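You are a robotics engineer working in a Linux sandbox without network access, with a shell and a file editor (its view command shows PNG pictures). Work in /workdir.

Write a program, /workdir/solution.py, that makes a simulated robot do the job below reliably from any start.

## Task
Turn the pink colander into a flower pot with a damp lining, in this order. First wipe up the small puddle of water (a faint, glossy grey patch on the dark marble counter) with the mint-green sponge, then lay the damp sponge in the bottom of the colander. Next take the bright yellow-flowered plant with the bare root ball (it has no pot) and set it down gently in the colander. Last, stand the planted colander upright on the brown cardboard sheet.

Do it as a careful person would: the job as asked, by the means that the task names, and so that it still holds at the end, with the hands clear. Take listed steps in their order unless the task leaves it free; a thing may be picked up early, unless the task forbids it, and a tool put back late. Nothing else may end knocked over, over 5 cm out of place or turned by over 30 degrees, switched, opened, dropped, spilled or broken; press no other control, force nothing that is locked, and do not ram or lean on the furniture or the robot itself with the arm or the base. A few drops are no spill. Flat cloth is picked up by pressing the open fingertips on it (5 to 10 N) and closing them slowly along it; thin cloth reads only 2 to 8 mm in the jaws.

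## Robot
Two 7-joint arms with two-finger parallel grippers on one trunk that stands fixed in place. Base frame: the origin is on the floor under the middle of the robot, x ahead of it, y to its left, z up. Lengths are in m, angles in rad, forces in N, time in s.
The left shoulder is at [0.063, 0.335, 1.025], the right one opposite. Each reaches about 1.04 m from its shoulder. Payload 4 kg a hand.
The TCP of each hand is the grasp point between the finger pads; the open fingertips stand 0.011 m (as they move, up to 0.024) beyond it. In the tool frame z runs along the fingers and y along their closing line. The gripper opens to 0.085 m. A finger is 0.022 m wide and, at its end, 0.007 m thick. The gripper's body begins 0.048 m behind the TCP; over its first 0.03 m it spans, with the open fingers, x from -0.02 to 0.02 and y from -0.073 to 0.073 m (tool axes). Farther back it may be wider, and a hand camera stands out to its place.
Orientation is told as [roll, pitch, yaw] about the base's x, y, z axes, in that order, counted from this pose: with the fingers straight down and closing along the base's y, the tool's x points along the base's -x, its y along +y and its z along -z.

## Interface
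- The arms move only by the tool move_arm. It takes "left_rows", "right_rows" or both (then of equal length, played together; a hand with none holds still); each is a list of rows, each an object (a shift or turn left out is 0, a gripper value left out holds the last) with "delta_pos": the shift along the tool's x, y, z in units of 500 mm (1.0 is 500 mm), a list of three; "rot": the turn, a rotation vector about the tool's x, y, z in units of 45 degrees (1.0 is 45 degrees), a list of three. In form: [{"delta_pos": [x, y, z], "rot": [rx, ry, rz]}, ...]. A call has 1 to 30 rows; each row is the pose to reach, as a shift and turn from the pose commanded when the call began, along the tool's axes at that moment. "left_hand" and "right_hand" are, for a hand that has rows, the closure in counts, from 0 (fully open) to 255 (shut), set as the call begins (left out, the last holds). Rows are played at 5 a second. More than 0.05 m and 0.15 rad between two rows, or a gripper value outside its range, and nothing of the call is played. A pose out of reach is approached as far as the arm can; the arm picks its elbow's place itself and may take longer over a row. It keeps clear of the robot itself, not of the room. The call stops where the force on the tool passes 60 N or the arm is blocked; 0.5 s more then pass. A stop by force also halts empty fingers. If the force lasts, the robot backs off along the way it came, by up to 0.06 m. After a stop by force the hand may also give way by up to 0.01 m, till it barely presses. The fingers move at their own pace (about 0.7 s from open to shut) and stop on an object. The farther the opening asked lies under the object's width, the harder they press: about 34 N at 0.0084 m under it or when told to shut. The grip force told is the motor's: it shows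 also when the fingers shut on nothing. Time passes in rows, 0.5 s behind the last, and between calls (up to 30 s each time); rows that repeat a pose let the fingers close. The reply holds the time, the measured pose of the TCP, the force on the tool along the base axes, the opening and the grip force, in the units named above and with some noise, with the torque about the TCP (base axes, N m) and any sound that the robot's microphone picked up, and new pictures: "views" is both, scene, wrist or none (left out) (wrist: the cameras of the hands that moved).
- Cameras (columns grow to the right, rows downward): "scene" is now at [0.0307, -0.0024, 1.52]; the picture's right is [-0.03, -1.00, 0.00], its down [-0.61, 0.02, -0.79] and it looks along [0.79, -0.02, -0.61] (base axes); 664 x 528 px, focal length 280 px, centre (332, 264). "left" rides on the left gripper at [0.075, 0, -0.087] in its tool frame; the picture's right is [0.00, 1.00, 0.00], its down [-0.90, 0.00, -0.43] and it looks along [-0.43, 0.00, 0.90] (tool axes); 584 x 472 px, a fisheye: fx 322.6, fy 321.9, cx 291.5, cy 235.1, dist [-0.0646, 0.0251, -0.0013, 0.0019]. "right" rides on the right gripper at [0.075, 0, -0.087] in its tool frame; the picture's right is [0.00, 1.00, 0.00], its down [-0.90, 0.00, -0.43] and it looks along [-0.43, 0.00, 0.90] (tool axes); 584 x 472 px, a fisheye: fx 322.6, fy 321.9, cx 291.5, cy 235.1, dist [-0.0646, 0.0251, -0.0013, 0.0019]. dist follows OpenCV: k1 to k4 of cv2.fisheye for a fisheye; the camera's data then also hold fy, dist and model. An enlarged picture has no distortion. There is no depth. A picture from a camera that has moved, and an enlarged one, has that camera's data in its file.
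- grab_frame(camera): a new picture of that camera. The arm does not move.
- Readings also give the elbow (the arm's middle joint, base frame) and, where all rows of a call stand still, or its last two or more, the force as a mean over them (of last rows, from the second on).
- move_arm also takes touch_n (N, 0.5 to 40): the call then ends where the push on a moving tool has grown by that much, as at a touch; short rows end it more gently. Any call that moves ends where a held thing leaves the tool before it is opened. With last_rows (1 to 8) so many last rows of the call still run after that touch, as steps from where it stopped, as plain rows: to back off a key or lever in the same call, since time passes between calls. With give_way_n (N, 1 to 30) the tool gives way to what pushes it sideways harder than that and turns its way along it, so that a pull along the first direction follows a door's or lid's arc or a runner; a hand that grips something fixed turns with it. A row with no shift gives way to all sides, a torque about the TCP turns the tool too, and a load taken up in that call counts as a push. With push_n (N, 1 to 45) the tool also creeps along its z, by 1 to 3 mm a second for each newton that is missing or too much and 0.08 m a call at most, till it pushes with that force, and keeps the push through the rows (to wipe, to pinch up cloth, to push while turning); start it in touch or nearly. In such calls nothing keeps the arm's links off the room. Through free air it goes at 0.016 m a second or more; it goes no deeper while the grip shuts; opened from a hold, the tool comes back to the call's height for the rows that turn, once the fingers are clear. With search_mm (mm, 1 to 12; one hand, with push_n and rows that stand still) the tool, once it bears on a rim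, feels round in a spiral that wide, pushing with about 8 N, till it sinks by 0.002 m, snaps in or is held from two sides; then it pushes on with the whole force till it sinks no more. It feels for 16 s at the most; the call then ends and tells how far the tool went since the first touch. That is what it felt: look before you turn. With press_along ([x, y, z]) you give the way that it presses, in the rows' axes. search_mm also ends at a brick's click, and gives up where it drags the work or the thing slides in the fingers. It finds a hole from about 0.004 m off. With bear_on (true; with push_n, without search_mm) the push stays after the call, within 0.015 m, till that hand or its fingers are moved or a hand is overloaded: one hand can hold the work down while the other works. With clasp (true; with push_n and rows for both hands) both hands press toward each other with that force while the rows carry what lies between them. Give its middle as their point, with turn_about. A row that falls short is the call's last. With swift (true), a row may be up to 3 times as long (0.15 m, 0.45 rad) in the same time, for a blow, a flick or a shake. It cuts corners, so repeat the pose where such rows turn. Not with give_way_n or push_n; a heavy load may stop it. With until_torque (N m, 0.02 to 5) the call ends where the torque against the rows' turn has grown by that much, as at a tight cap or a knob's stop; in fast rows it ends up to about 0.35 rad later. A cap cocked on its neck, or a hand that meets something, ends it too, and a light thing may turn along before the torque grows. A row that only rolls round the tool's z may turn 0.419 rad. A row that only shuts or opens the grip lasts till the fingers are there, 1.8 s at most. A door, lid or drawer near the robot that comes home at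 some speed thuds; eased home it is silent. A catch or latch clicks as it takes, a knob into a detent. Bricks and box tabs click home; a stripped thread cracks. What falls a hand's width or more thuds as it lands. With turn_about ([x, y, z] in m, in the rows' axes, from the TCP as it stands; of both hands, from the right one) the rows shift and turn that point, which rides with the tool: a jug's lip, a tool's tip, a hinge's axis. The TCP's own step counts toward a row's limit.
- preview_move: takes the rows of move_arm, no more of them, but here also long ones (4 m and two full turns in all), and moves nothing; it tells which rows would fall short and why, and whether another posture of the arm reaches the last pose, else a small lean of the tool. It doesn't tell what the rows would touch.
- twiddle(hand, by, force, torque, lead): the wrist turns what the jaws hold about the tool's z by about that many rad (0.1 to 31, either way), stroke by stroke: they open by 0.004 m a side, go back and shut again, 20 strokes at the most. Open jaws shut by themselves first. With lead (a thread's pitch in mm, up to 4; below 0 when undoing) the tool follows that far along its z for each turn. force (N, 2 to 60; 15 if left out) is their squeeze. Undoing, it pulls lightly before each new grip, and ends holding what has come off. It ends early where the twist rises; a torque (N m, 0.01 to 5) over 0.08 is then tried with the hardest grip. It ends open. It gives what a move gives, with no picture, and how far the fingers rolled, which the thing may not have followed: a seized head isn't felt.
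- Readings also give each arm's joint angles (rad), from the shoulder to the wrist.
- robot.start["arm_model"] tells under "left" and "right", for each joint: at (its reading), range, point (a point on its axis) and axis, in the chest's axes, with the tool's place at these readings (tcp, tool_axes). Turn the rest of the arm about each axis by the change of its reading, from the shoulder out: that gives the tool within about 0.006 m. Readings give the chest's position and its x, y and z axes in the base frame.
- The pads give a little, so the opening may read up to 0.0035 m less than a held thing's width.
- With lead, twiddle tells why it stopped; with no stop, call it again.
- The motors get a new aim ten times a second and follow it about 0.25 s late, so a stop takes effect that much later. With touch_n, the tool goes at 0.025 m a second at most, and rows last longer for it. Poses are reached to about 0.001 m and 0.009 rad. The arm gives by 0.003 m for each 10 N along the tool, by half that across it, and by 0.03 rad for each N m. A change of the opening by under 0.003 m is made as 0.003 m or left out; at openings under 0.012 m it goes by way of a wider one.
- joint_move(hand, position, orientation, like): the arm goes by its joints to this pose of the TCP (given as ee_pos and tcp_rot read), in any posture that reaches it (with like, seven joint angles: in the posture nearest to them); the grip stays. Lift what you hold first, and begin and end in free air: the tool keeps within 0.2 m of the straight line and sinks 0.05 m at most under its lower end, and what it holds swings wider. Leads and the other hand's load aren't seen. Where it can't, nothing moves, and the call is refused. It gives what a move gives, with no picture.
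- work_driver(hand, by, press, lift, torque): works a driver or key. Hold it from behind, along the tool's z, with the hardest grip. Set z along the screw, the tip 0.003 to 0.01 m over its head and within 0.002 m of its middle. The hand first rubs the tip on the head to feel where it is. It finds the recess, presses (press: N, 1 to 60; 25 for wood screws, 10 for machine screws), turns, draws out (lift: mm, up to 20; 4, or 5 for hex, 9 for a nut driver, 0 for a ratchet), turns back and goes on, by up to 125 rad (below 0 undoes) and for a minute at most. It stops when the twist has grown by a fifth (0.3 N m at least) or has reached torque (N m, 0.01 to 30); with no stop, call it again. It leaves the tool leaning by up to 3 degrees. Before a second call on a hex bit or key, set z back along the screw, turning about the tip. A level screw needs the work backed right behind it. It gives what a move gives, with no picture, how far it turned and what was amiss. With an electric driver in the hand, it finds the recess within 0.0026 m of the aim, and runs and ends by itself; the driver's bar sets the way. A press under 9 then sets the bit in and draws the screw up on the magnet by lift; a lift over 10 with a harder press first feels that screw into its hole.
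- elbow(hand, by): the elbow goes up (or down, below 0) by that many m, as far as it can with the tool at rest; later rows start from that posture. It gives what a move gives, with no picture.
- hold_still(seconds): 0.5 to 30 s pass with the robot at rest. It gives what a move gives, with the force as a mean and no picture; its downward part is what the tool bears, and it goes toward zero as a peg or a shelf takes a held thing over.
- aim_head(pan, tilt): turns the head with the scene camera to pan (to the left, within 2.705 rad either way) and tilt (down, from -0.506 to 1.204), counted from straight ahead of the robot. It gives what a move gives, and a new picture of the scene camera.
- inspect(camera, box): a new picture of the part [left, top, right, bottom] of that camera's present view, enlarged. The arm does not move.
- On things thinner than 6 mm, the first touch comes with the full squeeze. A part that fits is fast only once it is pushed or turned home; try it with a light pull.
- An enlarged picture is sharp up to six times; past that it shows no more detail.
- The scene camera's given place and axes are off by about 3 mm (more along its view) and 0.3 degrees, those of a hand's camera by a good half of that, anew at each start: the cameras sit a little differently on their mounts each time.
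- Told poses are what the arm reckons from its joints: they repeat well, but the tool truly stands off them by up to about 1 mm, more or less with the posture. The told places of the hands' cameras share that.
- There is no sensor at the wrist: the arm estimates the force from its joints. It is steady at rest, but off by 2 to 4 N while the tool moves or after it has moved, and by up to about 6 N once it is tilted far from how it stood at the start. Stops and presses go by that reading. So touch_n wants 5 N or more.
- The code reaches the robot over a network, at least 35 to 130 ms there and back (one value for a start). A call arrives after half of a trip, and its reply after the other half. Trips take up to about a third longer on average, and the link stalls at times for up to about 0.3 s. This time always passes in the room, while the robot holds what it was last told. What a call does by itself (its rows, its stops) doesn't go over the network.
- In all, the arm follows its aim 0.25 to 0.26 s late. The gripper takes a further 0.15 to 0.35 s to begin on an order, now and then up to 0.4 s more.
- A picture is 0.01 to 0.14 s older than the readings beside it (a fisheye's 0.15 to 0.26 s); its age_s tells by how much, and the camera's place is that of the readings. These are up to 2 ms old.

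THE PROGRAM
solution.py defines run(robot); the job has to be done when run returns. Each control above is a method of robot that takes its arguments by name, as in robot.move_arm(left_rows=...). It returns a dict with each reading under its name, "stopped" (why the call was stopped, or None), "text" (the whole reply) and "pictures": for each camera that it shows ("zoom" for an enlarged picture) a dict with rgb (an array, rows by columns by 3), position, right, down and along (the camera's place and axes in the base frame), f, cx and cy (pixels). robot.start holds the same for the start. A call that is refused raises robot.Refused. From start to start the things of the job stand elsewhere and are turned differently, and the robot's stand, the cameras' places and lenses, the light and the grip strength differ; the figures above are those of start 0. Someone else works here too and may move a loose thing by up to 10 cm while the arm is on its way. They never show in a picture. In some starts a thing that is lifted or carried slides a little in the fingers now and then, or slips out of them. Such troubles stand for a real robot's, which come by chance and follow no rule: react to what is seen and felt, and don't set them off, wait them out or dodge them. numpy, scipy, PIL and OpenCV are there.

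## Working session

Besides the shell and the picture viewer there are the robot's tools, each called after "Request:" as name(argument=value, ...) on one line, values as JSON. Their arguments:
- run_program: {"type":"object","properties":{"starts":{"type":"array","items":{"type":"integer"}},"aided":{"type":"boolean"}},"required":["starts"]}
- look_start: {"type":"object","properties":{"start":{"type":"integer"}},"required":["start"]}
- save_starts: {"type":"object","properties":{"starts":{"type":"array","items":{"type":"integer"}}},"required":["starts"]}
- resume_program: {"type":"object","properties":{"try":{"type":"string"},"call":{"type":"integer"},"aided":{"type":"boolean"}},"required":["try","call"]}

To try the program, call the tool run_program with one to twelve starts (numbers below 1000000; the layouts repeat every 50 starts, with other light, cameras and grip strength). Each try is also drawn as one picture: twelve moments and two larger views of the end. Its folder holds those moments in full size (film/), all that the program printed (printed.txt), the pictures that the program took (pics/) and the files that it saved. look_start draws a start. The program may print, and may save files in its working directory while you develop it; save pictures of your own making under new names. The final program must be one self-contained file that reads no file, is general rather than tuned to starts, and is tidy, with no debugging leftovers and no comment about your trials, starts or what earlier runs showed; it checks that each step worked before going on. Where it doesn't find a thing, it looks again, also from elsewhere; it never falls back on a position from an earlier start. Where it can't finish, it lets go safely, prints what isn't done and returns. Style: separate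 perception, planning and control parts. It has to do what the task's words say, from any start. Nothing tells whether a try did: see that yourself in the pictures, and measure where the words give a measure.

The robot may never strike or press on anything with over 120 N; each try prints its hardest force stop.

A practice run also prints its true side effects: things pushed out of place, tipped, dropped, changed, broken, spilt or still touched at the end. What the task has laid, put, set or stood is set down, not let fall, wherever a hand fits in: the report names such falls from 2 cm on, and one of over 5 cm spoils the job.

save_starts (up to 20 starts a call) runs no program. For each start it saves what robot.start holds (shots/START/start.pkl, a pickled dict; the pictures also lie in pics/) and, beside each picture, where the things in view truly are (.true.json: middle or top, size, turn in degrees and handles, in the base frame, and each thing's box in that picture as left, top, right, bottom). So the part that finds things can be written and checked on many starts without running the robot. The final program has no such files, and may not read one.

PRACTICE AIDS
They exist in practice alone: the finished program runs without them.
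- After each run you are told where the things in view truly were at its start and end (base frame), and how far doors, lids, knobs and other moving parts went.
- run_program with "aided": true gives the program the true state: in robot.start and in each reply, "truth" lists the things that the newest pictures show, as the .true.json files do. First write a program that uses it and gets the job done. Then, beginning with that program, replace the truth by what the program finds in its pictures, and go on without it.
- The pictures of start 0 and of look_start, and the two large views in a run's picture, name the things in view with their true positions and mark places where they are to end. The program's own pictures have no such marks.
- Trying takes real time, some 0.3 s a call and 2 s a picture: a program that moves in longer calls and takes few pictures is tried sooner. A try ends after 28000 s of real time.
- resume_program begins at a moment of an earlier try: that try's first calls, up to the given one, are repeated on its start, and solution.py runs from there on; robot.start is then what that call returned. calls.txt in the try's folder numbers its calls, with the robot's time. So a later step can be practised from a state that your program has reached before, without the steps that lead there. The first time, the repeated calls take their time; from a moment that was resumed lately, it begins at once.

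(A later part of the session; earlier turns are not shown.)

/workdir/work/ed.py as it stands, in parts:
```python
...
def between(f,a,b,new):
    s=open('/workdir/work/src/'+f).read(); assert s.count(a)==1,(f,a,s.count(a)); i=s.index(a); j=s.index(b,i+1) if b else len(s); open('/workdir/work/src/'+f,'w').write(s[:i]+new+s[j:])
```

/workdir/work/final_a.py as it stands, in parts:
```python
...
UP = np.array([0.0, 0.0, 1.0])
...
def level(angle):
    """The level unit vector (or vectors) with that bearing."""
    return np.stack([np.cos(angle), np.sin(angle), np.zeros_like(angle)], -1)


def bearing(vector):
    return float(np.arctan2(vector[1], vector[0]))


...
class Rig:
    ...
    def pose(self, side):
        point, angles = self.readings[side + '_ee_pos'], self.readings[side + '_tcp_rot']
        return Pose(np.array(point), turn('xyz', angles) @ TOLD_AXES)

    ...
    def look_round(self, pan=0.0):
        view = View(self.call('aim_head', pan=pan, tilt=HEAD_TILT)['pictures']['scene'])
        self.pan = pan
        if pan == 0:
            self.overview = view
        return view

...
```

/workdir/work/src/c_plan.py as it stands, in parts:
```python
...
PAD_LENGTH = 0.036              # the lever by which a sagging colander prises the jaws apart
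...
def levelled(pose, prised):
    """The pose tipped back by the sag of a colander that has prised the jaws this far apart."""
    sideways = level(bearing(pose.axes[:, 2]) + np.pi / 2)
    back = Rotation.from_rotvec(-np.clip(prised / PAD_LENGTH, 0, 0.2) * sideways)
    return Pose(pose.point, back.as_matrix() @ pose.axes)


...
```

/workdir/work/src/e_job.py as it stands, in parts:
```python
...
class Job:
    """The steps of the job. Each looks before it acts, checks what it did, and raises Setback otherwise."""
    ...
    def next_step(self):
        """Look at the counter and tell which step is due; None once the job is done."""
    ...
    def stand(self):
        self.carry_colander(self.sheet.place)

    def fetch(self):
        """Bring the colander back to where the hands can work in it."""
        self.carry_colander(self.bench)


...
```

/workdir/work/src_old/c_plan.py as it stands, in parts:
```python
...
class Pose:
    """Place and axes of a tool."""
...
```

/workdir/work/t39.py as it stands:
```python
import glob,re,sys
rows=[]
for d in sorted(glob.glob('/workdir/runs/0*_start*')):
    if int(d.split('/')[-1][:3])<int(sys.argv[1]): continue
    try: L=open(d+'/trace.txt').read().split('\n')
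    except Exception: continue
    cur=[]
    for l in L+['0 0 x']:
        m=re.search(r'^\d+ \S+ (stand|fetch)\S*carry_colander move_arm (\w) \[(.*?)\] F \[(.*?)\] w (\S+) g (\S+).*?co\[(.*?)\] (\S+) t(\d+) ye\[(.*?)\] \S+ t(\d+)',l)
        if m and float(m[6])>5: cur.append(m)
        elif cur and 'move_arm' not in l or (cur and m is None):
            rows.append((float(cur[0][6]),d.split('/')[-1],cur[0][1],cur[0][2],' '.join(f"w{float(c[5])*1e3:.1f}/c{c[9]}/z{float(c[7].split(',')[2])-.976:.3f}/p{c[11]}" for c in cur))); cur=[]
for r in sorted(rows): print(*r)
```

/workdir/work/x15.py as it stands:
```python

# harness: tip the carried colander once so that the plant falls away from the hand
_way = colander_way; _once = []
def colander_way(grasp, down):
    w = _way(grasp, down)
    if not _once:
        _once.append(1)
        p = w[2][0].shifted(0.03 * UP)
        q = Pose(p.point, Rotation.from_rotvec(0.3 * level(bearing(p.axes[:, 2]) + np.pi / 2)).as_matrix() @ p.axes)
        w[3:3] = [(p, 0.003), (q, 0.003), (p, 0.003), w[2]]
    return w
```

```bash
cd /workdir/work; cat > /tmp/e.py <<'EOF'
from ed import *
between('c_plan.py','def levelled','def plan_colander_grasp','''def levelled(pose, prised):
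    """The pose tipped back and raised by the sag of a colander that has prised the jaws this far apart."""
    sag = np.clip(prised / PAD_LENGTH, 0, 0.32)
    back = Rotation.from_rotvec(-sag * level(bearing(pose.axes[:, 2]) + np.pi / 2))
    return Pose(pose.point + 0.1 * max(sag - 0.15, 0) * UP, back.as_matrix() @ pose.axes)


''')
EOF
PYTHONPATH=. python /tmp/e.py
cat > x16.py <<'EOF'

def _run(robot):
    job = Job(robot)
    job.next_step(); job.stand()
    job.next_step(); job.fetch(); job.rig.look_round()
EOF
./build.sh dev.py x7.py x15.py x16.py
```

```text
1757 ../solution.py
```

Request:
resume_program(try="063_start52", call=228, aided=true)

```text
start 52: the program ran to its end; ended at 611 s after 61 calls; force stops 0; side effects: none; picture: runs/066_start52/film.png
truly, at the start (base frame, m): mint sponge middle [0.5, -0.37, 0.922]; colander middle [0.442, -0.058, 0.976], turned -89.0 degrees; yellow kalanchoe middle [0.506, 0.363, 1.023], turned 27.0 degrees; spray card top [0.848, 0.17, 0.913], turned 84.0 degrees
truly, at the end (base frame, m): mint sponge middle [0.417, -0.075, 0.962]; colander middle [0.433, -0.07, 0.976], turned -109.0 degrees; yellow kalanchoe middle [0.521, -0.067, 1.055], turned -21.0 degrees; spray card top [0.848, 0.17, 0.913], turned 84.0 degrees; lid middle [0.46, -0.8, 1.087], turned 90.0 degrees; rain boot middle [0.23, -0.95, 1.096], turned -70.0 degrees; spray paint can middle [0.46, -0.8, 0.998], turned 90.0 degrees
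truly, parts that move: plant mister trigger turns from 0 (shut) to 20 (open) degrees: -0 at the start, -0 to -0 on the way, -0 at the end; kitchen scale tare button slides from 0 (shut) to 2 (open) mm: -0 at the start, -0 to -0 on the way, -0 at the end
steps stand fetch
END min[0.417, -0.075, 0.962] tNone col[0.433, -0.07, 0.976] t0 yel[0.521, -0.067, 1.055] t36
```

```bash
cd /workdir/work; python t39.py 66; grep "carry_colander" ../runs/066_start52/trace.txt | grep move_arm | sed 's/q \[[^]]*\]//; s/carry_colander//; s/move_arm//' | cut -c1-200
```

```text
16.4 066_start52 stand l w3.2/c1/z0.002/p6 w4.3/c1/z0.002/p3 w6.5/c1/z0.018/p3 w6.5/c2/z0.034/p5 w6.5/c2/z0.064/p5 w11.5/c23/z0.022/p56 w13.3/c1/z0.065/p34 w13.3/c3/z0.048/p31 w13.3/c3/z0.047/p31 w13.7/c3/z0.050/p31 w13.7/c3/z0.053/p31
17.7 066_start52 fetch l w4.7/c0/z0.004/p36 w6.8/c2/z0.006/p38 w11.5/c6/z0.016/p41 w11.5/c1/z0.043/p36 w12.2/c1/z0.042/p36 w12.2/c2/z0.044/p36 w13.0/c1/z0.042/p36
13 489.7 stand.  l [0.2187, 0.6859, 1.2801] F [0.2, 1.2, 1.5] w 0.0454 g 0.1  | co[0.438, -0.064, 0.976] -89.0 t0 ye[0.422, -0.053, 1.08] 60.0 t3
18 500.0 stand.  l [0.3116, -0.0432, 1.0632] F [-0.1, -1.6, 0.6] w 0.0454 g 0.0  | co[0.438, -0.064, 0.976] -89.0 t0 ye[0.422, -0.053, 1.08] 60.0 t3
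19 503.4 stand.  l [0.3353, -0.0478, 1.0086] F [1.2, -0.5, 1.8] w 0.0454 g 0.1  | co[0.438, -0.064, 0.976] -89.0 t0 ye[0.422, -0.053, 1.08] 60.0 t3
20 505.3 stand.  l [0.3345, -0.0473, 1.0095] F [-0.2, 3.0, 2.7] w 0.0032 g 16.4  | co[0.436, -0.067, 0.978] -91.0 t1 ye[0.415, -0.055, 1.081] 58.0 t6
21 506.4 stand.  l [0.3346, -0.0484, 1.013] F [1.5, -0.6, -6.6] w 0.0043 g 17.9  | co[0.435, -0.067, 0.978] -91.0 t1 ye[0.418, -0.056, 1.081] 58.0 t3
22 508.4 stand.  l [0.3334, -0.0482, 1.0293] F [1.2, -0.2, -7.7] w 0.0065 g 19.2  | co[0.436, -0.068, 0.994] -91.0 t1 ye[0.419, -0.059, 1.097] 58.0 t3
23 510.4 stand.  l [0.3351, -0.0476, 1.042] F [0.7, -0.8, -6.5] w 0.0065 g 19.0  | co[0.439, -0.067, 1.01] -90.0 t2 ye[0.418, -0.057, 1.113] 59.0 t5
24 513.5 stand.  l [0.3338, -0.0476, 1.0721] F [0.1, -2.3, -6.4] w 0.0065 g 19.1  | co[0.437, -0.068, 1.04] -91.0 t2 ye[0.417, -0.057, 1.143] 58.0 t5
25 517.1 stand.  l [0.3352, -0.048, 1.072] F [-0.7, -0.3, -6.1] w 0.0115 g 18.6  | co[0.417, -0.063, 0.998] -91.0 t23 ye[0.525, -0.051, 1.049] 31.0 t56
26 521.8 stand.  l [0.3338, -0.0479, 1.0794] F [1.7, -2.1, -5.3] w 0.0133 g 19.4  | co[0.437, -0.068, 1.041] -91.0 t1 ye[0.519, -0.049, 1.126] 14.0 t34
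27 525.3 stand.  l [0.3347, -0.0478, 1.0558] F [0.6, -2.3, -4.8] w 0.0133 g 19.7  | co[0.439, -0.068, 1.024] -91.0 t3 ye[0.517, -0.049, 1.113] 13.0 t31
28 529.4 stand.  l [0.4715, 0.0335, 1.0552] F [1.7, -0.6, -5.0] w 0.0133 g 20.0  | co[0.576, 0.014, 1.023] -91.0 t3 ye[0.654, 0.034, 1.112] 13.0 t31
29 533.8 stand.  l [0.6135, 0.1135, 1.0578] F [2.5, -1.3, -5.4] w 0.0137 g 19.9  | co[0.718, 0.094, 1.026] -91.0 t3 ye[0.796, 0.113, 1.115] 13.0 t31
30 538.0 stand.  l [0.7509, 0.1948, 1.0593] F [0.2, -1.3, -5.3] w 0.0137 g 19.4  | co[0.856, 0.173, 1.029] -92.0 t3 ye[0.933, 0.191, 1.118] 12.0 t31
31 541.2 stand..set_colander_down  l [0.7501, 0.1955, 1.0132] F [-1.8, -0.8, 1.5] w 0.0133 g 19.5  | co[0.856, 0.173, 0.984] -92.0 t4 ye[0.932, 0.194, 1.074] 10.0 t30
32 544.8 stand..set_colander_down  l [0.7478, 0.1959, 1.0107] F [1.6, -1.9, 1.4] w 0.0403 g 0.0  | co[0.854, 0.174, 0.98] -92.0 t0 ye[0.937, 0.202, 1.058] -3.0 t36
33 547.1 stand..set_colander_down  l [0.7014, 0.2061, 1.0706] F [1.0, -2.9, 1.0] w 0.0403 g 0.1  | co[0.854, 0.174, 0.98] -92.0 t0 ye[0.937, 0.202, 1.058] -3.0 t36
45 570.3 fetch.  l [0.2183, 0.6867, 1.2794] F [0.6, 1.0, 0.7] w 0.0454 g 0.0  | co[0.854, 0.174, 0.98] -92.0 t0 ye[0.937, 0.202, 1.058] -3.0 t36
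49 577.7 fetch.  l [0.7498, 0.2412, 1.0662] F [0.2, -0.9, 1.1] w 0.0454 g 0.0  | co[0.854, 0.174, 0.98] -92.0 t0 ye[0.937, 0.202, 1.058] -3.0 t36
50 581.2 fetch.  l [0.7708, 0.2295, 1.0115] F [1.0, -0.2, 0.3] w 0.0454 g 0.0  | co[0.854, 0.174, 0.98] -92.0 t0 ye[0.937, 0.202, 1.058] -3.0 t36
51 583.5 fetch.  l [0.7699, 0.2301, 1.0105] F [-0.3, 0.6, 0.3] w 0.0047 g 17.7  | co[0.855, 0.173, 0.98] -92.0 t0 ye[0.938, 0.202, 1.058] -3.0 t36
52 585.3 fetch.  l [0.7705, 0.2284, 1.0174] F [0.8, -0.5, -5.9] w 0.0068 g 19.3  | co[0.854, 0.171, 0.982] -93.0 t2 ye[0.94, 0.197, 1.058] -4.0 t38
53 588.0 fetch.  l [0.7698, 0.2289, 1.0327] F [0.6, -1.4, -7.8] w 0.0115 g 19.2  | co[0.851, 0.171, 0.992] -93.0 t6 ye[0.941, 0.195, 1.064] -3.0 t41
54 590.1 fetch.  l [0.77, 0.2295, 1.0485] F [1.0, -1.9, -7.4] w 0.0115 g 18.8  | co[0.855, 0.17, 1.019] -93.0 t1 ye[0.938, 0.198, 1.097] -5.0 t36
55 594.2 fetch.  l [0.6379, 0.1569, 1.048] F [0.8, 0.1, -6.3] w 0.0122 g 18.1  | co[0.717, 0.09, 1.018] -98.0 t1 ye[0.803, 0.111, 1.096] -10.0 t36
56 598.4 fetch.  l [0.5004, 0.0832, 1.0493] F [1.6, -1.8, -6.7] w 0.0122 g 17.7  | co[0.574, 0.009, 1.02] -103.0 t2 ye[0.661, 0.024, 1.099] -16.0 t36
57 602.5 fetch.  l [0.3656, 0.0109, 1.0477] F [0.1, -1.8, -7.3] w 0.013 g 17.7  | co[0.432, -0.069, 1.018] -108.0 t1 ye[0.52, -0.063, 1.096] -21.0 t36
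58 605.3 fetch..set_colander_down  l [0.3659, 0.0107, 1.0071] F [0.9, -1.6, -4.5] w 0.013 g 17.5  | co[0.433, -0.069, 0.978] -108.0 t1 ye[0.52, -0.063, 1.056] -20.0 t36
59 608.0 fetch..set_colander_down  l [0.3652, 0.0103, 1.0053] F [1.9, -2.4, 0.1] w 0.0403 g 0.1  | co[0.433, -0.07, 0.976] -109.0 t0 ye[0.521, -0.067, 1.055] -21.0 t36
60 610.3 fetch..set_colander_down  l [0.3342, 0.0432, 1.0714] F [0.1, -2.5, -1.4] w 0.0403 g 0.0  | co[0.433, -0.07, 0.976] -109.0 t0 ye[0.521, -0.067, 1.055] -21.0 t36
```

```bash
cd /workdir/work && cat final.sh && ./final.sh && wc -l /workdir/solution.py && grep -n "DEV\|truth\|open(\|pickle" /workdir/solution.py | head
```

```text
#!/bin/sh
cd /workdir/work && cat src/a_head.py src/b_see.py src/c_plan.py src/d_ctl.py src/e_job.py | grep -v '#DEV' > ../solution.py && python - <<'PY'
import ast,re,collections,builtins
s=open('../solution.py').read(); t=ast.parse(s)
used=collections.Counter(n.id for n in ast.walk(t) if isinstance(n,ast.Name) and isinstance(n.ctx,ast.Load))
attrs=collections.Counter(n.attr for n in ast.walk(t) if isinstance(n,ast.Attribute) and isinstance(n.ctx,ast.Load))
defined=set()
for n in ast.walk(t):
    if isinstance(n,(ast.FunctionDef,ast.ClassDef)):
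        defined.add(n.name)
        if not used[n.name] and not attrs[n.name] and not n.name.startswith('__'): print('unused def',n.name)
    if isinstance(n,ast.Name) and isinstance(n.ctx,ast.Store):
        defined.add(n.id)
        if not used[n.id] and not attrs[n.id] and n.id!='_': print('unused name',n.id)
    if isinstance(n,ast.arg): defined.add(n.arg)
    if isinstance(n,ast.alias): defined.add(n.asname or n.name); (used[n.asname or n.name] or print('unused import',n.name))
    if isinstance(n,ast.ExceptHandler): defined.add(n.name)
    if isinstance(n,ast.Attribute) and isinstance(n.ctx,ast.Store) and not attrs[n.attr]: print('unused attr',n.attr)
for f in ast.walk(t):
    if isinstance(f,ast.FunctionDef):
        L={n.id for n in ast.walk(f) if isinstance(n,ast.Name) and isinstance(n.ctx,ast.Load)}
        for n in ast.walk(f):
            k=n.id if isinstance(n,ast.Name) and isinstance(n.ctx,ast.Store) else n.arg if isinstance(n,ast.arg) else None
            if k and k not in L and k not in('_','self'): print('unused local',f.name,k)
print('undefined',[k for k in used if k not in defined and not hasattr(builtins,k)])
for i,l in enumerate(s.split('\n'),1):
    if len(l)>120: print(i,len(l),l)
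print(len(s.split('\n')),'lines')
PY
undefined []
1667 lines
1666 /workdir/solution.py
1168:    def open(self, side):
1333:            self.rig.open(side)
```

```bash
cd /workdir; ls; ls work | head -100
```

```text
pics
runs
shots
solution.py
start0
work
a.png
a.py
aid.py
b.png
build.sh
data.py
dev.py
e1.py
e2.py
e3.py
e4.py
e5.py
ed.py
final.sh
final_a.py
geo.py
handles.pkl
kin.py
lib0.py
m.py
m0.png
m12.png
m18.png
m24.png
m6.png
mont.py
pairs.pkl
rel.sh
see.py
src
src_023
src_031
src_046
src_051
src_055
src_060
src_old
st.py
stf.py
t1.py
t10.py
t11.py
t12.py
t13.py
t14.py
t15.py
t16.py
t17.py
t18.py
t19.py
t2.py
t20.py
t21.py
t22.py
t23.py
t24.py
t25.py
t26.py
t27.py
t28.py
t29.py
t3.py
t30.py
t31.py
t32.py
t33.py
t34.py
t35.py
t36.py
t37.py
t38.py
t39.py
t4.py
t5.py
t6.py
t7.py
t8.py
t9.py
t_plan.py
t_see.py
tr.py
x1.py
x10.py
x11.py
x12.py
x13.py
x14.py
x15.py
x16.py
x2.py
x3.py
x4.py
x5.py
x6.py
x7.py
x8.py
x9.py
```

```bash
cd /workdir; sed -n 1,420p solution.py
```

```text
"""Wipe up the puddle, line the colander with the sponge, plant it and stand it on the cardboard."""
from collections import Counter
from dataclasses import dataclass
from functools import lru_cache
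from typing import Callable

import cv2
import numpy as np
from scipy.optimize import minimize
from scipy.spatial.transform import Rotation

# ------------------------------------------------------------------ the things and their measures

COUNTER = 0.91                  # height of the work top
WORK_AREA = (0.30, 1.06, -0.66, 0.62)   # x and y bounds of what the arms can work on

SPONGE_LENGTH, SPONGE_WIDTH, SPONGE_HEIGHT = 0.096, 0.064, 0.024
SHEET_LENGTH, SHEET_WIDTH, SHEET_HEIGHT = 0.36, 0.30, 0.003

RIM_RADIUS, RIM_HEIGHT = 0.1205, 0.130
HANDLE_REACH, HANDLE_HALF, HANDLE_HEIGHT = 0.1365, 0.027, 0.1245
FOOT_RADIUS = 0.072
LINING_HEIGHT = 0.041           # underside of the sponge in the colander, over the colander's foot
BED_HEIGHT = 0.059              # and its top, once the plant weighs on it

BALL_FOOT, BALL_TOP, BALL_HEIGHT = 0.033, 0.0425, 0.070     # radii and height of the root ball
LEAF_REACH, BLOOM_REACH = 0.10, 0.16        # from the ball's middle to the leaves and to the flowers
CROWN_RADIUS = 0.08
UPRIGHT = np.radians(18)        # a plant that leans less than this stands
LYING = np.radians(81)          # the lean of a plant that lies on the counter

UP = np.array([0.0, 0.0, 1.0])


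# ------------------------------------------------------------------ geometry

def level(angle):
    """The level unit vector (or vectors) with that bearing."""
    return np.stack([np.cos(angle), np.sin(angle), np.zeros_like(angle)], -1)


def bearing(vector):
    return float(np.arctan2(vector[1], vector[0]))


def wrap(angle, period=2 * np.pi):
    return (angle + period / 2) % period - period / 2


def at_height(point, z):
    return np.array([point[0], point[1], z], float)


def gap(a, b):
    """Level distance between two points."""
    return float(np.hypot(a[0] - b[0], a[1] - b[1]))


def unit(vector):
    return vector / max(np.linalg.norm(vector), 1e-9)


def cheapest_first(options):
    """Pairs of cost and option, in the order of their cost."""
    return sorted(options, key=lambda entry: entry[0])


def best_of(options):
    """The option of least cost, or None."""
    return cheapest_first(options)[0][1] if options else None


def turn(axis, angle):
    return Rotation.from_euler(axis, angle).as_matrix()


def angle_between(a, b):
    """Size of the turn between two orientations."""
    return float(Rotation.from_matrix(a.T @ b).magnitude())


def tilt_to(axis):
    """The shortest turn that takes the vertical to that axis."""
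    return Rotation.from_rotvec(unit(np.cross(UP, axis)) * np.arccos(np.clip(axis[2], -1, 1))).as_matrix()


FINGERS_DOWN = np.diag([1.0, -1.0, -1.0])       # hand camera ahead, jaws closing sideways


def hand_axes(heading, lean=0.0, roll=0.0):
    """Tool axes with the fingers swung from straight down toward the heading by lean."""
    return turn('z', heading) @ turn('y', -lean) @ FINGERS_DOWN @ turn('z', roll)


@dataclass
class Pose:
    """Place and axes of a tool."""
    point: np.ndarray
    axes: np.ndarray

    def shifted(self, shift):
        return Pose(self.point + shift, self.axes)

    def raised_to(self, z):
        return Pose(at_height(self.point, z), self.axes)

    def backed(self, distance):
        return self.shifted(-distance * self.axes[:, 2])

    def tipped(self, angle):
        """Turned about the jaws' closing line, the fingers toward the hand's camera."""
        return Pose(self.point, self.axes @ turn('y', angle))

    def toward(self, other, share):
        whole = Rotation.from_matrix(self.axes.T @ other.axes).as_rotvec()
        return Pose(self.point + share * (other.point - self.point),
                    self.axes @ Rotation.from_rotvec(share * whole).as_matrix())


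@dataclass
class Spot:
    """Where a thing stands: the middle of its underside, and the bearing of its long axis if known."""
    place: np.ndarray
    yaw: float = None


@dataclass
class Plant:
    """The middle of the root ball, and the direction from there to the flowers."""
    ball: np.ndarray
    axis: np.ndarray

    @property
    def tilt(self):
        return float(np.arccos(np.clip(self.axis[2], -1, 1)))


# ------------------------------------------------------------------ perception: pictures

class View:
    """One picture: its camera's geometry and its colours as logarithmic ratios."""

    def __init__(self, picture):
        self.origin = np.array(picture['position'], float)
        self.axes = np.array([picture['right'], picture['down'], picture['along']], float)
        self.focal = np.array([picture['f'], picture.get('fy', picture['f'])], float)
        self.centre = np.array([picture['cx'], picture['cy']], float)
        self.lens = picture['dist'] if picture.get('model') == 'fisheye' else None
        logs = np.log(cv2.GaussianBlur(np.asarray(picture['rgb'], np.float32), (0, 0), 0.8) + 3)
        self.light = logs.mean(2)
        self.red = logs[..., 0] - logs[..., 1]
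        self.yellow = logs[..., 1] - logs[..., 2]
        self.shade = cv2.morphologyEx(self.light, cv2.MORPH_OPEN, np.ones((5, 5)))      # without roots and veins
        self.size = np.array(self.light.shape[::-1])

    def project(self, points):
        """Pixels of points in the base frame."""
        local = (np.asarray(points, float) - self.origin) @ self.axes.T
        across, depth = local[..., :2], local[..., 2:]
        if self.lens is None:
            return self.centre + self.focal * across / np.maximum(depth, 1e-4)
        radius = np.linalg.norm(across, axis=-1, keepdims=True) + 1e-9
        off = np.arctan2(radius, depth)
        bent = off * (1 + sum(k * off ** (2 * i + 2) for i, k in enumerate(self.lens)))
        return self.centre + self.focal * bent * across / radius

    def sample(self, image, points, outside=np.nan):
        """Values of an image of this view at a two-dimensional array of points."""
        pixels = np.clip(self.project(points), -9, 9999).astype(np.float32)
        values = cv2.remap(image.astype(np.float32), pixels[..., 0], pixels[..., 1], cv2.INTER_LINEAR,
                           borderMode=cv2.BORDER_REPLICATE)
        return np.where(((pixels >= 0) & (pixels <= self.size - 1)).all(-1), values, outside).astype(np.float32)

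    def box(self, centre, half):
        """The part of the picture that holds a ball of that radius, for enlarging."""
        corners = self.project(centre + half * np.array([[1, 1], [-1, -1]]) @ self.axes[:2])
        low, high = corners.min(0), corners.max(0)
        span = np.minimum((high - low).max() * self.size / self.size.min(), self.size)
        low = np.clip((low + high - span) / 2, 0, self.size - span)
        return [int(v) for v in (*low, *(low + span))]

    def above_fingers(self):
        """The part of a hand's picture that its own fingers never cover."""
        rows = np.indices(self.light.shape)[0]
        return (rows < self.centre[1] + 0.07 * self.focal[1]) | (self.lens is None)

    def specks(self):
        """How much each pixel stands out as a small pale spot."""
        spots = cv2.morphologyEx(self.light, cv2.MORPH_TOPHAT, np.ones((15, 15)))
        return cv2.GaussianBlur(np.minimum(spots, 1), (0, 0), 2.5)

    def mint(self):
        return (self.red < -0.2) & (self.yellow > -0.04) & (self.yellow < 0.33) & (self.light > 3.4)

    def pink(self):
        return (self.red - self.yellow > 0.14) & (self.yellow < 0.05) & (self.red < 0.42) & (self.light > 3.8)

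    def leaf(self):
        return (self.red < -0.15) & (self.yellow > 0.3)

    def bloom(self):
        return (self.yellow > 0.8) & (self.red > 0.04) & (self.red < 0.42) & (self.light > 3.6)


class Grid:
    """A level raster over the counter: rows run along x, columns along y."""

    def __init__(self, bounds, cell):
        self.cell = cell
        self.corner = np.array([bounds[0], bounds[2]])
        self.xy = np.stack(np.meshgrid(np.arange(*bounds[:2], cell), np.arange(*bounds[2:], cell), indexing='ij'), -1)

    @classmethod
    def around(cls, centre, half, cell):
        return cls((centre[0] - half, centre[0] + half, centre[1] - half, centre[1] + half), cell)

    @classmethod
    def search(cls, near, half, cell):
        """The neighbourhood of a point, or the whole work area without one."""
        return cls(WORK_AREA, cell) if near is None else cls.around(near, half, cell)

    def points(self, z):
        return np.dstack([self.xy, np.full(self.xy.shape[:2], z)])

    def offsets(self, half):
        """x and y of the cells of a square kernel."""
        steps = np.arange(-int(half / self.cell), int(half / self.cell) + 1) * self.cell
        return np.meshgrid(steps, steps, indexing='ij')

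    def peak(self, score):
        index = np.unravel_index(np.argmax(score), score.shape)
        return self.xy[index], float(score[index])


def mean_under(image, kernel):
    """The image's mean under a kernel's mask, at every cell."""
    kernel = kernel.astype(np.float32)
    return cv2.filter2D(image.astype(np.float32), -1, kernel / kernel.sum(), borderType=cv2.BORDER_CONSTANT)


def climb(score, guess, steps):
    """Parameters near the guess that maximise a score, and that score."""
    steps = np.asarray(steps, float)
    simplex = np.vstack([np.zeros(len(steps)), np.eye(len(steps))])
    best = minimize(lambda v: -score(guess + v * steps), simplex[0], method='Nelder-Mead',
                    options=dict(initial_simplex=simplex, xatol=0.03, fatol=1e-4, maxfev=80 * len(steps)))
    return guess + best.x * steps, -float(best.fun)


def marble_colour(view):
    """Median lightness, redness and yellowness of the bare counter in a view."""
    points = Grid(WORK_AREA, 0.01).points(COUNTER)
    light, red, yellow = (view.sample(image, points) for image in (view.light, view.red, view.yellow))
    grey = (abs(red - 0.1) < 0.15) & (abs(yellow - 0.07) < 0.12)
    if grey.sum() < 10:
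        return float(np.median(view.light)), 0.1, 0.07
    dark = grey & (light < np.percentile(light[grey], 30) + 0.35)
    return tuple(float(np.median(values[dark])) for values in (light, red, yellow))


# ------------------------------------------------------------------ perception: things

FAIR_FIT, GOOD_FIT = 0.95, 1.1      # likenesses at which a plant's pose is believed, and needs no second look


def find_sponge(view, near=None, floor=COUNTER):
    """The sponge's footprint is what its outline covers on both its upper and its lower plane."""
    grid = Grid.search(near, 0.2, 0.002 if near is None else 0.001)
    mint = view.mint()
    footprint = np.minimum(*(view.sample(mint, grid.points(z), 0)
                             for z in (floor + 0.003, floor + SPONGE_HEIGHT - 0.002))) > 0.5
    outlines, _ = cv2.findContours(footprint.astype(np.uint8), cv2.RETR_EXTERNAL, cv2.CHAIN_APPROX_NONE)
    if not outlines:
        return None
    outline = max(outlines, key=cv2.contourArea)
    corners = cv2.boxPoints(cv2.minAreaRect(outline))[:, ::-1] * grid.cell + grid.corner
    short, long = sorted([corners[1] - corners[0], corners[2] - corners[1]], key=np.linalg.norm)
    if abs(np.linalg.norm(long) - SPONGE_LENGTH) > 0.022 or abs(np.linalg.norm(short) - SPONGE_WIDTH) > 0.018:
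        return None
    return Spot(at_height(corners.mean(0), floor), bearing(long))


def find_rim(view, near=None, floor=COUNTER):
    """The middle of the colander's foot, from the circle that is pink inside and not outside."""
    pink = view.pink()
    z = floor + RIM_HEIGHT
    grid = Grid.search(near, 0.3, 0.004)
    radius = np.hypot(*grid.offsets(0.14))
    seen = view.sample(pink, grid.points(z), 0)
    guess, score = grid.peak(mean_under(seen, (radius > 0.098) & (radius < 0.116))
                             - mean_under(seen, (radius > 0.122) & (radius < 0.136)))
    if score < 0.25:
        return None
    soft = cv2.GaussianBlur(pink.astype(np.float32), (0, 0), 1.0)
    radii = RIM_RADIUS - 0.003 + np.array([-0.007, -0.005, -0.003, -0.001, 0.001, 0.002, 0.003, 0.005])
    rings = (radii[:, None, None] * level(np.linspace(0, 2 * np.pi, 120, endpoint=False))).reshape(-1, 3)

    def fit(centres):
        values = view.sample(soft, np.reshape(centres, (-1, 1, 3)) + rings, 0).reshape(-1, 2, 4, 120).mean(2)
        return np.mean(np.maximum(values[:, 0] - values[:, 1], 0) ** 2, 1)

    nearby = Grid.around(guess, 0.07, 0.004)
    guess, _ = nearby.peak(fit(nearby.points(z)).reshape(nearby.xy.shape[:2]))
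    return at_height(climb(lambda centre: fit(at_height(centre, z))[0], guess, [0.003, 0.003])[0], floor)


def colander_strays(view, place):
    """Whether much of the pink in a view lies outside the outline of a colander at that place."""
    circle = level(np.linspace(0, 2 * np.pi, 48, endpoint=False))
    profile = ((FOOT_RADIUS + 0.01, 0.0), (0.11, 0.07), (RIM_RADIUS + 0.006, RIM_HEIGHT))
    rings = np.vstack([place + radius * circle + z * UP for radius, z in profile])
    outline = cv2.convexHull(view.project(rings).astype(np.int32))
    inside = cv2.fillConvexPoly(np.zeros(view.light.shape, np.uint8), outline, 1) > 0
    pink = cv2.morphologyEx(view.pink().astype(np.uint8), cv2.MORPH_OPEN, np.ones((3, 3))) > 0
    if not pink.any():
        return True
    pink &= view.light > np.percentile(view.light[pink], 75) - 0.55         # not its dim mirror image
    return (pink & ~inside).sum() > 0.03 * pink.sum()


def find_handles(view, place):
    """Bearing of the line through the colander's two handles: bright steel bows beside the rim."""
    light, red, yellow = marble_colour(view)
    steel = (view.light > light + 0.2) & (abs(view.red - red + 0.06) < 0.09) & (view.yellow < yellow + 0.03)
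    yaws = np.radians(np.arange(0, 360, 1.0))

    def share(half):
        points = np.vstack([half, np.multiply(half, [1, -1, 1])])
        return view.sample(steel, place + points @ turn('z', yaws[:, None]).transpose(0, 2, 1), 0).mean(1)

    bar = np.linspace([HANDLE_REACH, 0.002, HANDLE_HEIGHT], [HANDLE_REACH, HANDLE_HALF, HANDLE_HEIGHT], 6)
    legs = bar[-1] + np.linspace([-0.003, 0.006, -0.001], [-0.011, 0.013, -0.005], 4)
    score = share(bar) + share(legs) - share(bar + [0.009, 0, 0]) - share(bar + [0.002, HANDLE_HALF + 0.012, 0])
    both = (np.maximum(score, 0) ** 2).reshape(2, -1).sum(0)
    return float(yaws[both.argmax()]) if both.max() > 0.5 else None


def find_sheet(view, near=None):
    """The cardboard: a rectangle of its size that is brown inside, with marble round it."""
    light, red, yellow = marble_colour(view)
    brown = (view.light > light + 0.3) & (abs(view.red - red - 0.07) < 0.08) & (abs(view.yellow - yellow - 0.17) < 0.09)
    marble = (view.light < light + 0.35) & (abs(view.red - red) < 0.12) & (abs(view.yellow - yellow) < 0.1)
    z = COUNTER + SHEET_HEIGHT
    grid = Grid(np.add(WORK_AREA, [0, 0.25, 0, 0]), 0.008) if near is None else Grid.around(near, 0.42, 0.008)
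    is_brown, is_marble = (view.sample(mask, grid.points(z), 0) for mask in (brown, marble))
    x, y = grid.offsets(0.27)
    guesses = []
    for yaw in np.radians(np.arange(0, 180, 6.0)):
        beyond = np.maximum(abs(x * np.cos(yaw) + y * np.sin(yaw)) - SHEET_LENGTH / 2,
                            abs(y * np.cos(yaw) - x * np.sin(yaw)) - SHEET_WIDTH / 2)
        centre, score = grid.peak(mean_under(is_brown - 2 * is_marble, beyond < 0)
                                  + mean_under(0.5 * is_marble - 1.5 * is_brown, (beyond > 0) & (beyond < 0.03)))
        guesses.append((score, np.append(centre, yaw)))
    score, guess = max(guesses, key=lambda entry: entry[0])
    if score < 0.45:
        return None
    contrast = cv2.GaussianBlur(brown.astype(np.float32) - marble, (0, 0), 1.0)
    run = np.linspace(-1, 1, 30)
    edge = np.concatenate([np.stack(pair, -1) for s in (-np.ones(30), np.ones(30)) for pair in ((run, s), (s, run))])
    margins = np.array([-0.007, -0.004, -0.0015, 0.0015, 0.004, 0.007])[:, None, None]
    frames = edge * (np.array([SHEET_LENGTH, SHEET_WIDTH]) / 2 + margins)

    def fit(pose):
        values = view.sample(contrast, at_height(pose, z) + frames @ turn('z', pose[2]).T[:2], 0)
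        return values[:3].mean() - values[3:].mean()

    pose, _ = climb(fit, guess, [0.004, 0.004, 0.04])
    return Spot(at_height(pose, z), float(pose[2]))


def find_patch(view, mask, grid, z, least):
    """The middle of the largest crown-sized patch of a mask, taken to be at height z."""
    seen = view.sample(mask, grid.points(z), 0)
    centre, share = grid.peak(mean_under(seen, np.hypot(*grid.offsets(0.08)) < 0.07))
    if share < least:
        return None
    weight = seen * (np.linalg.norm(grid.xy - centre, axis=-1) < 0.1)
    return at_height((grid.xy * weight[..., None]).sum((0, 1)) / weight.sum(), z)


def find_bloom(view, near=None, z=COUNTER + BALL_HEIGHT / 2 + BLOOM_REACH):
    """The middle of the largest bunch of bright yellow flowers, taken to be at height z."""
    return find_patch(view, view.bloom(), Grid.search(near, 0.3, 0.004), z, 0.08)


def find_lying_crown(view):
    """The middle of the leaves of a plant that lies between the things at either side of the work."""
    return find_patch(view, view.leaf() | view.bloom(), Grid((0.30, 1.06, -0.48, 0.62), 0.004), COUNTER + 0.06, 0.3)


def find_crown(view):
    """Roughly where the plant's crown is: low over the counter, high over the colander, or lying."""
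    for z in (COUNTER + 0.15, COUNTER + BED_HEIGHT + BALL_HEIGHT / 2 + BLOOM_REACH):
        bloom = find_bloom(view, z=z)
        if bloom is not None:
            return bloom
    return find_lying_crown(view)


def ball_outline(view, plant):
    """Points round the root ball's outline in that view, and the outward direction at each."""
    circle = level(np.linspace(0, 2 * np.pi, 32, endpoint=False)) @ tilt_to(plant.axis).T
    half = BALL_HEIGHT / 2 * plant.axis
    corners = plant.ball + np.vstack([BALL_FOOT * circle - half, BALL_TOP * circle + half])
    order = cv2.convexHull(view.project(corners).astype(np.float32), returnPoints=False)[:, 0]
    hull = corners[np.append(order, order[0])]
    run = np.append(0, np.cumsum(np.linalg.norm(np.diff(hull, axis=0), axis=1)))
    edge = np.column_stack([np.interp(np.linspace(0, run[-1], 72, endpoint=False), run, c) for c in hull.T])
    outward = np.cross(np.roll(edge, -1, 0) - np.roll(edge, 1, 0), edge - view.origin)
    outward /= np.linalg.norm(outward, axis=1, keepdims=True)
    return edge, outward * np.sign((outward * (edge - plant.ball)).sum())


def ball_contrast(view, plant, shifts):
    """For each shift of the plant: how well its ball's outline parts dark soil from something lighter."""
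    edge, outward = ball_outline(view, plant)
    points = edge + np.reshape(shifts, (-1, 1, 3))
    bare = ~view.leaf()
    steps = []
    for width in (0.0012, 0.0025, 0.005):
```

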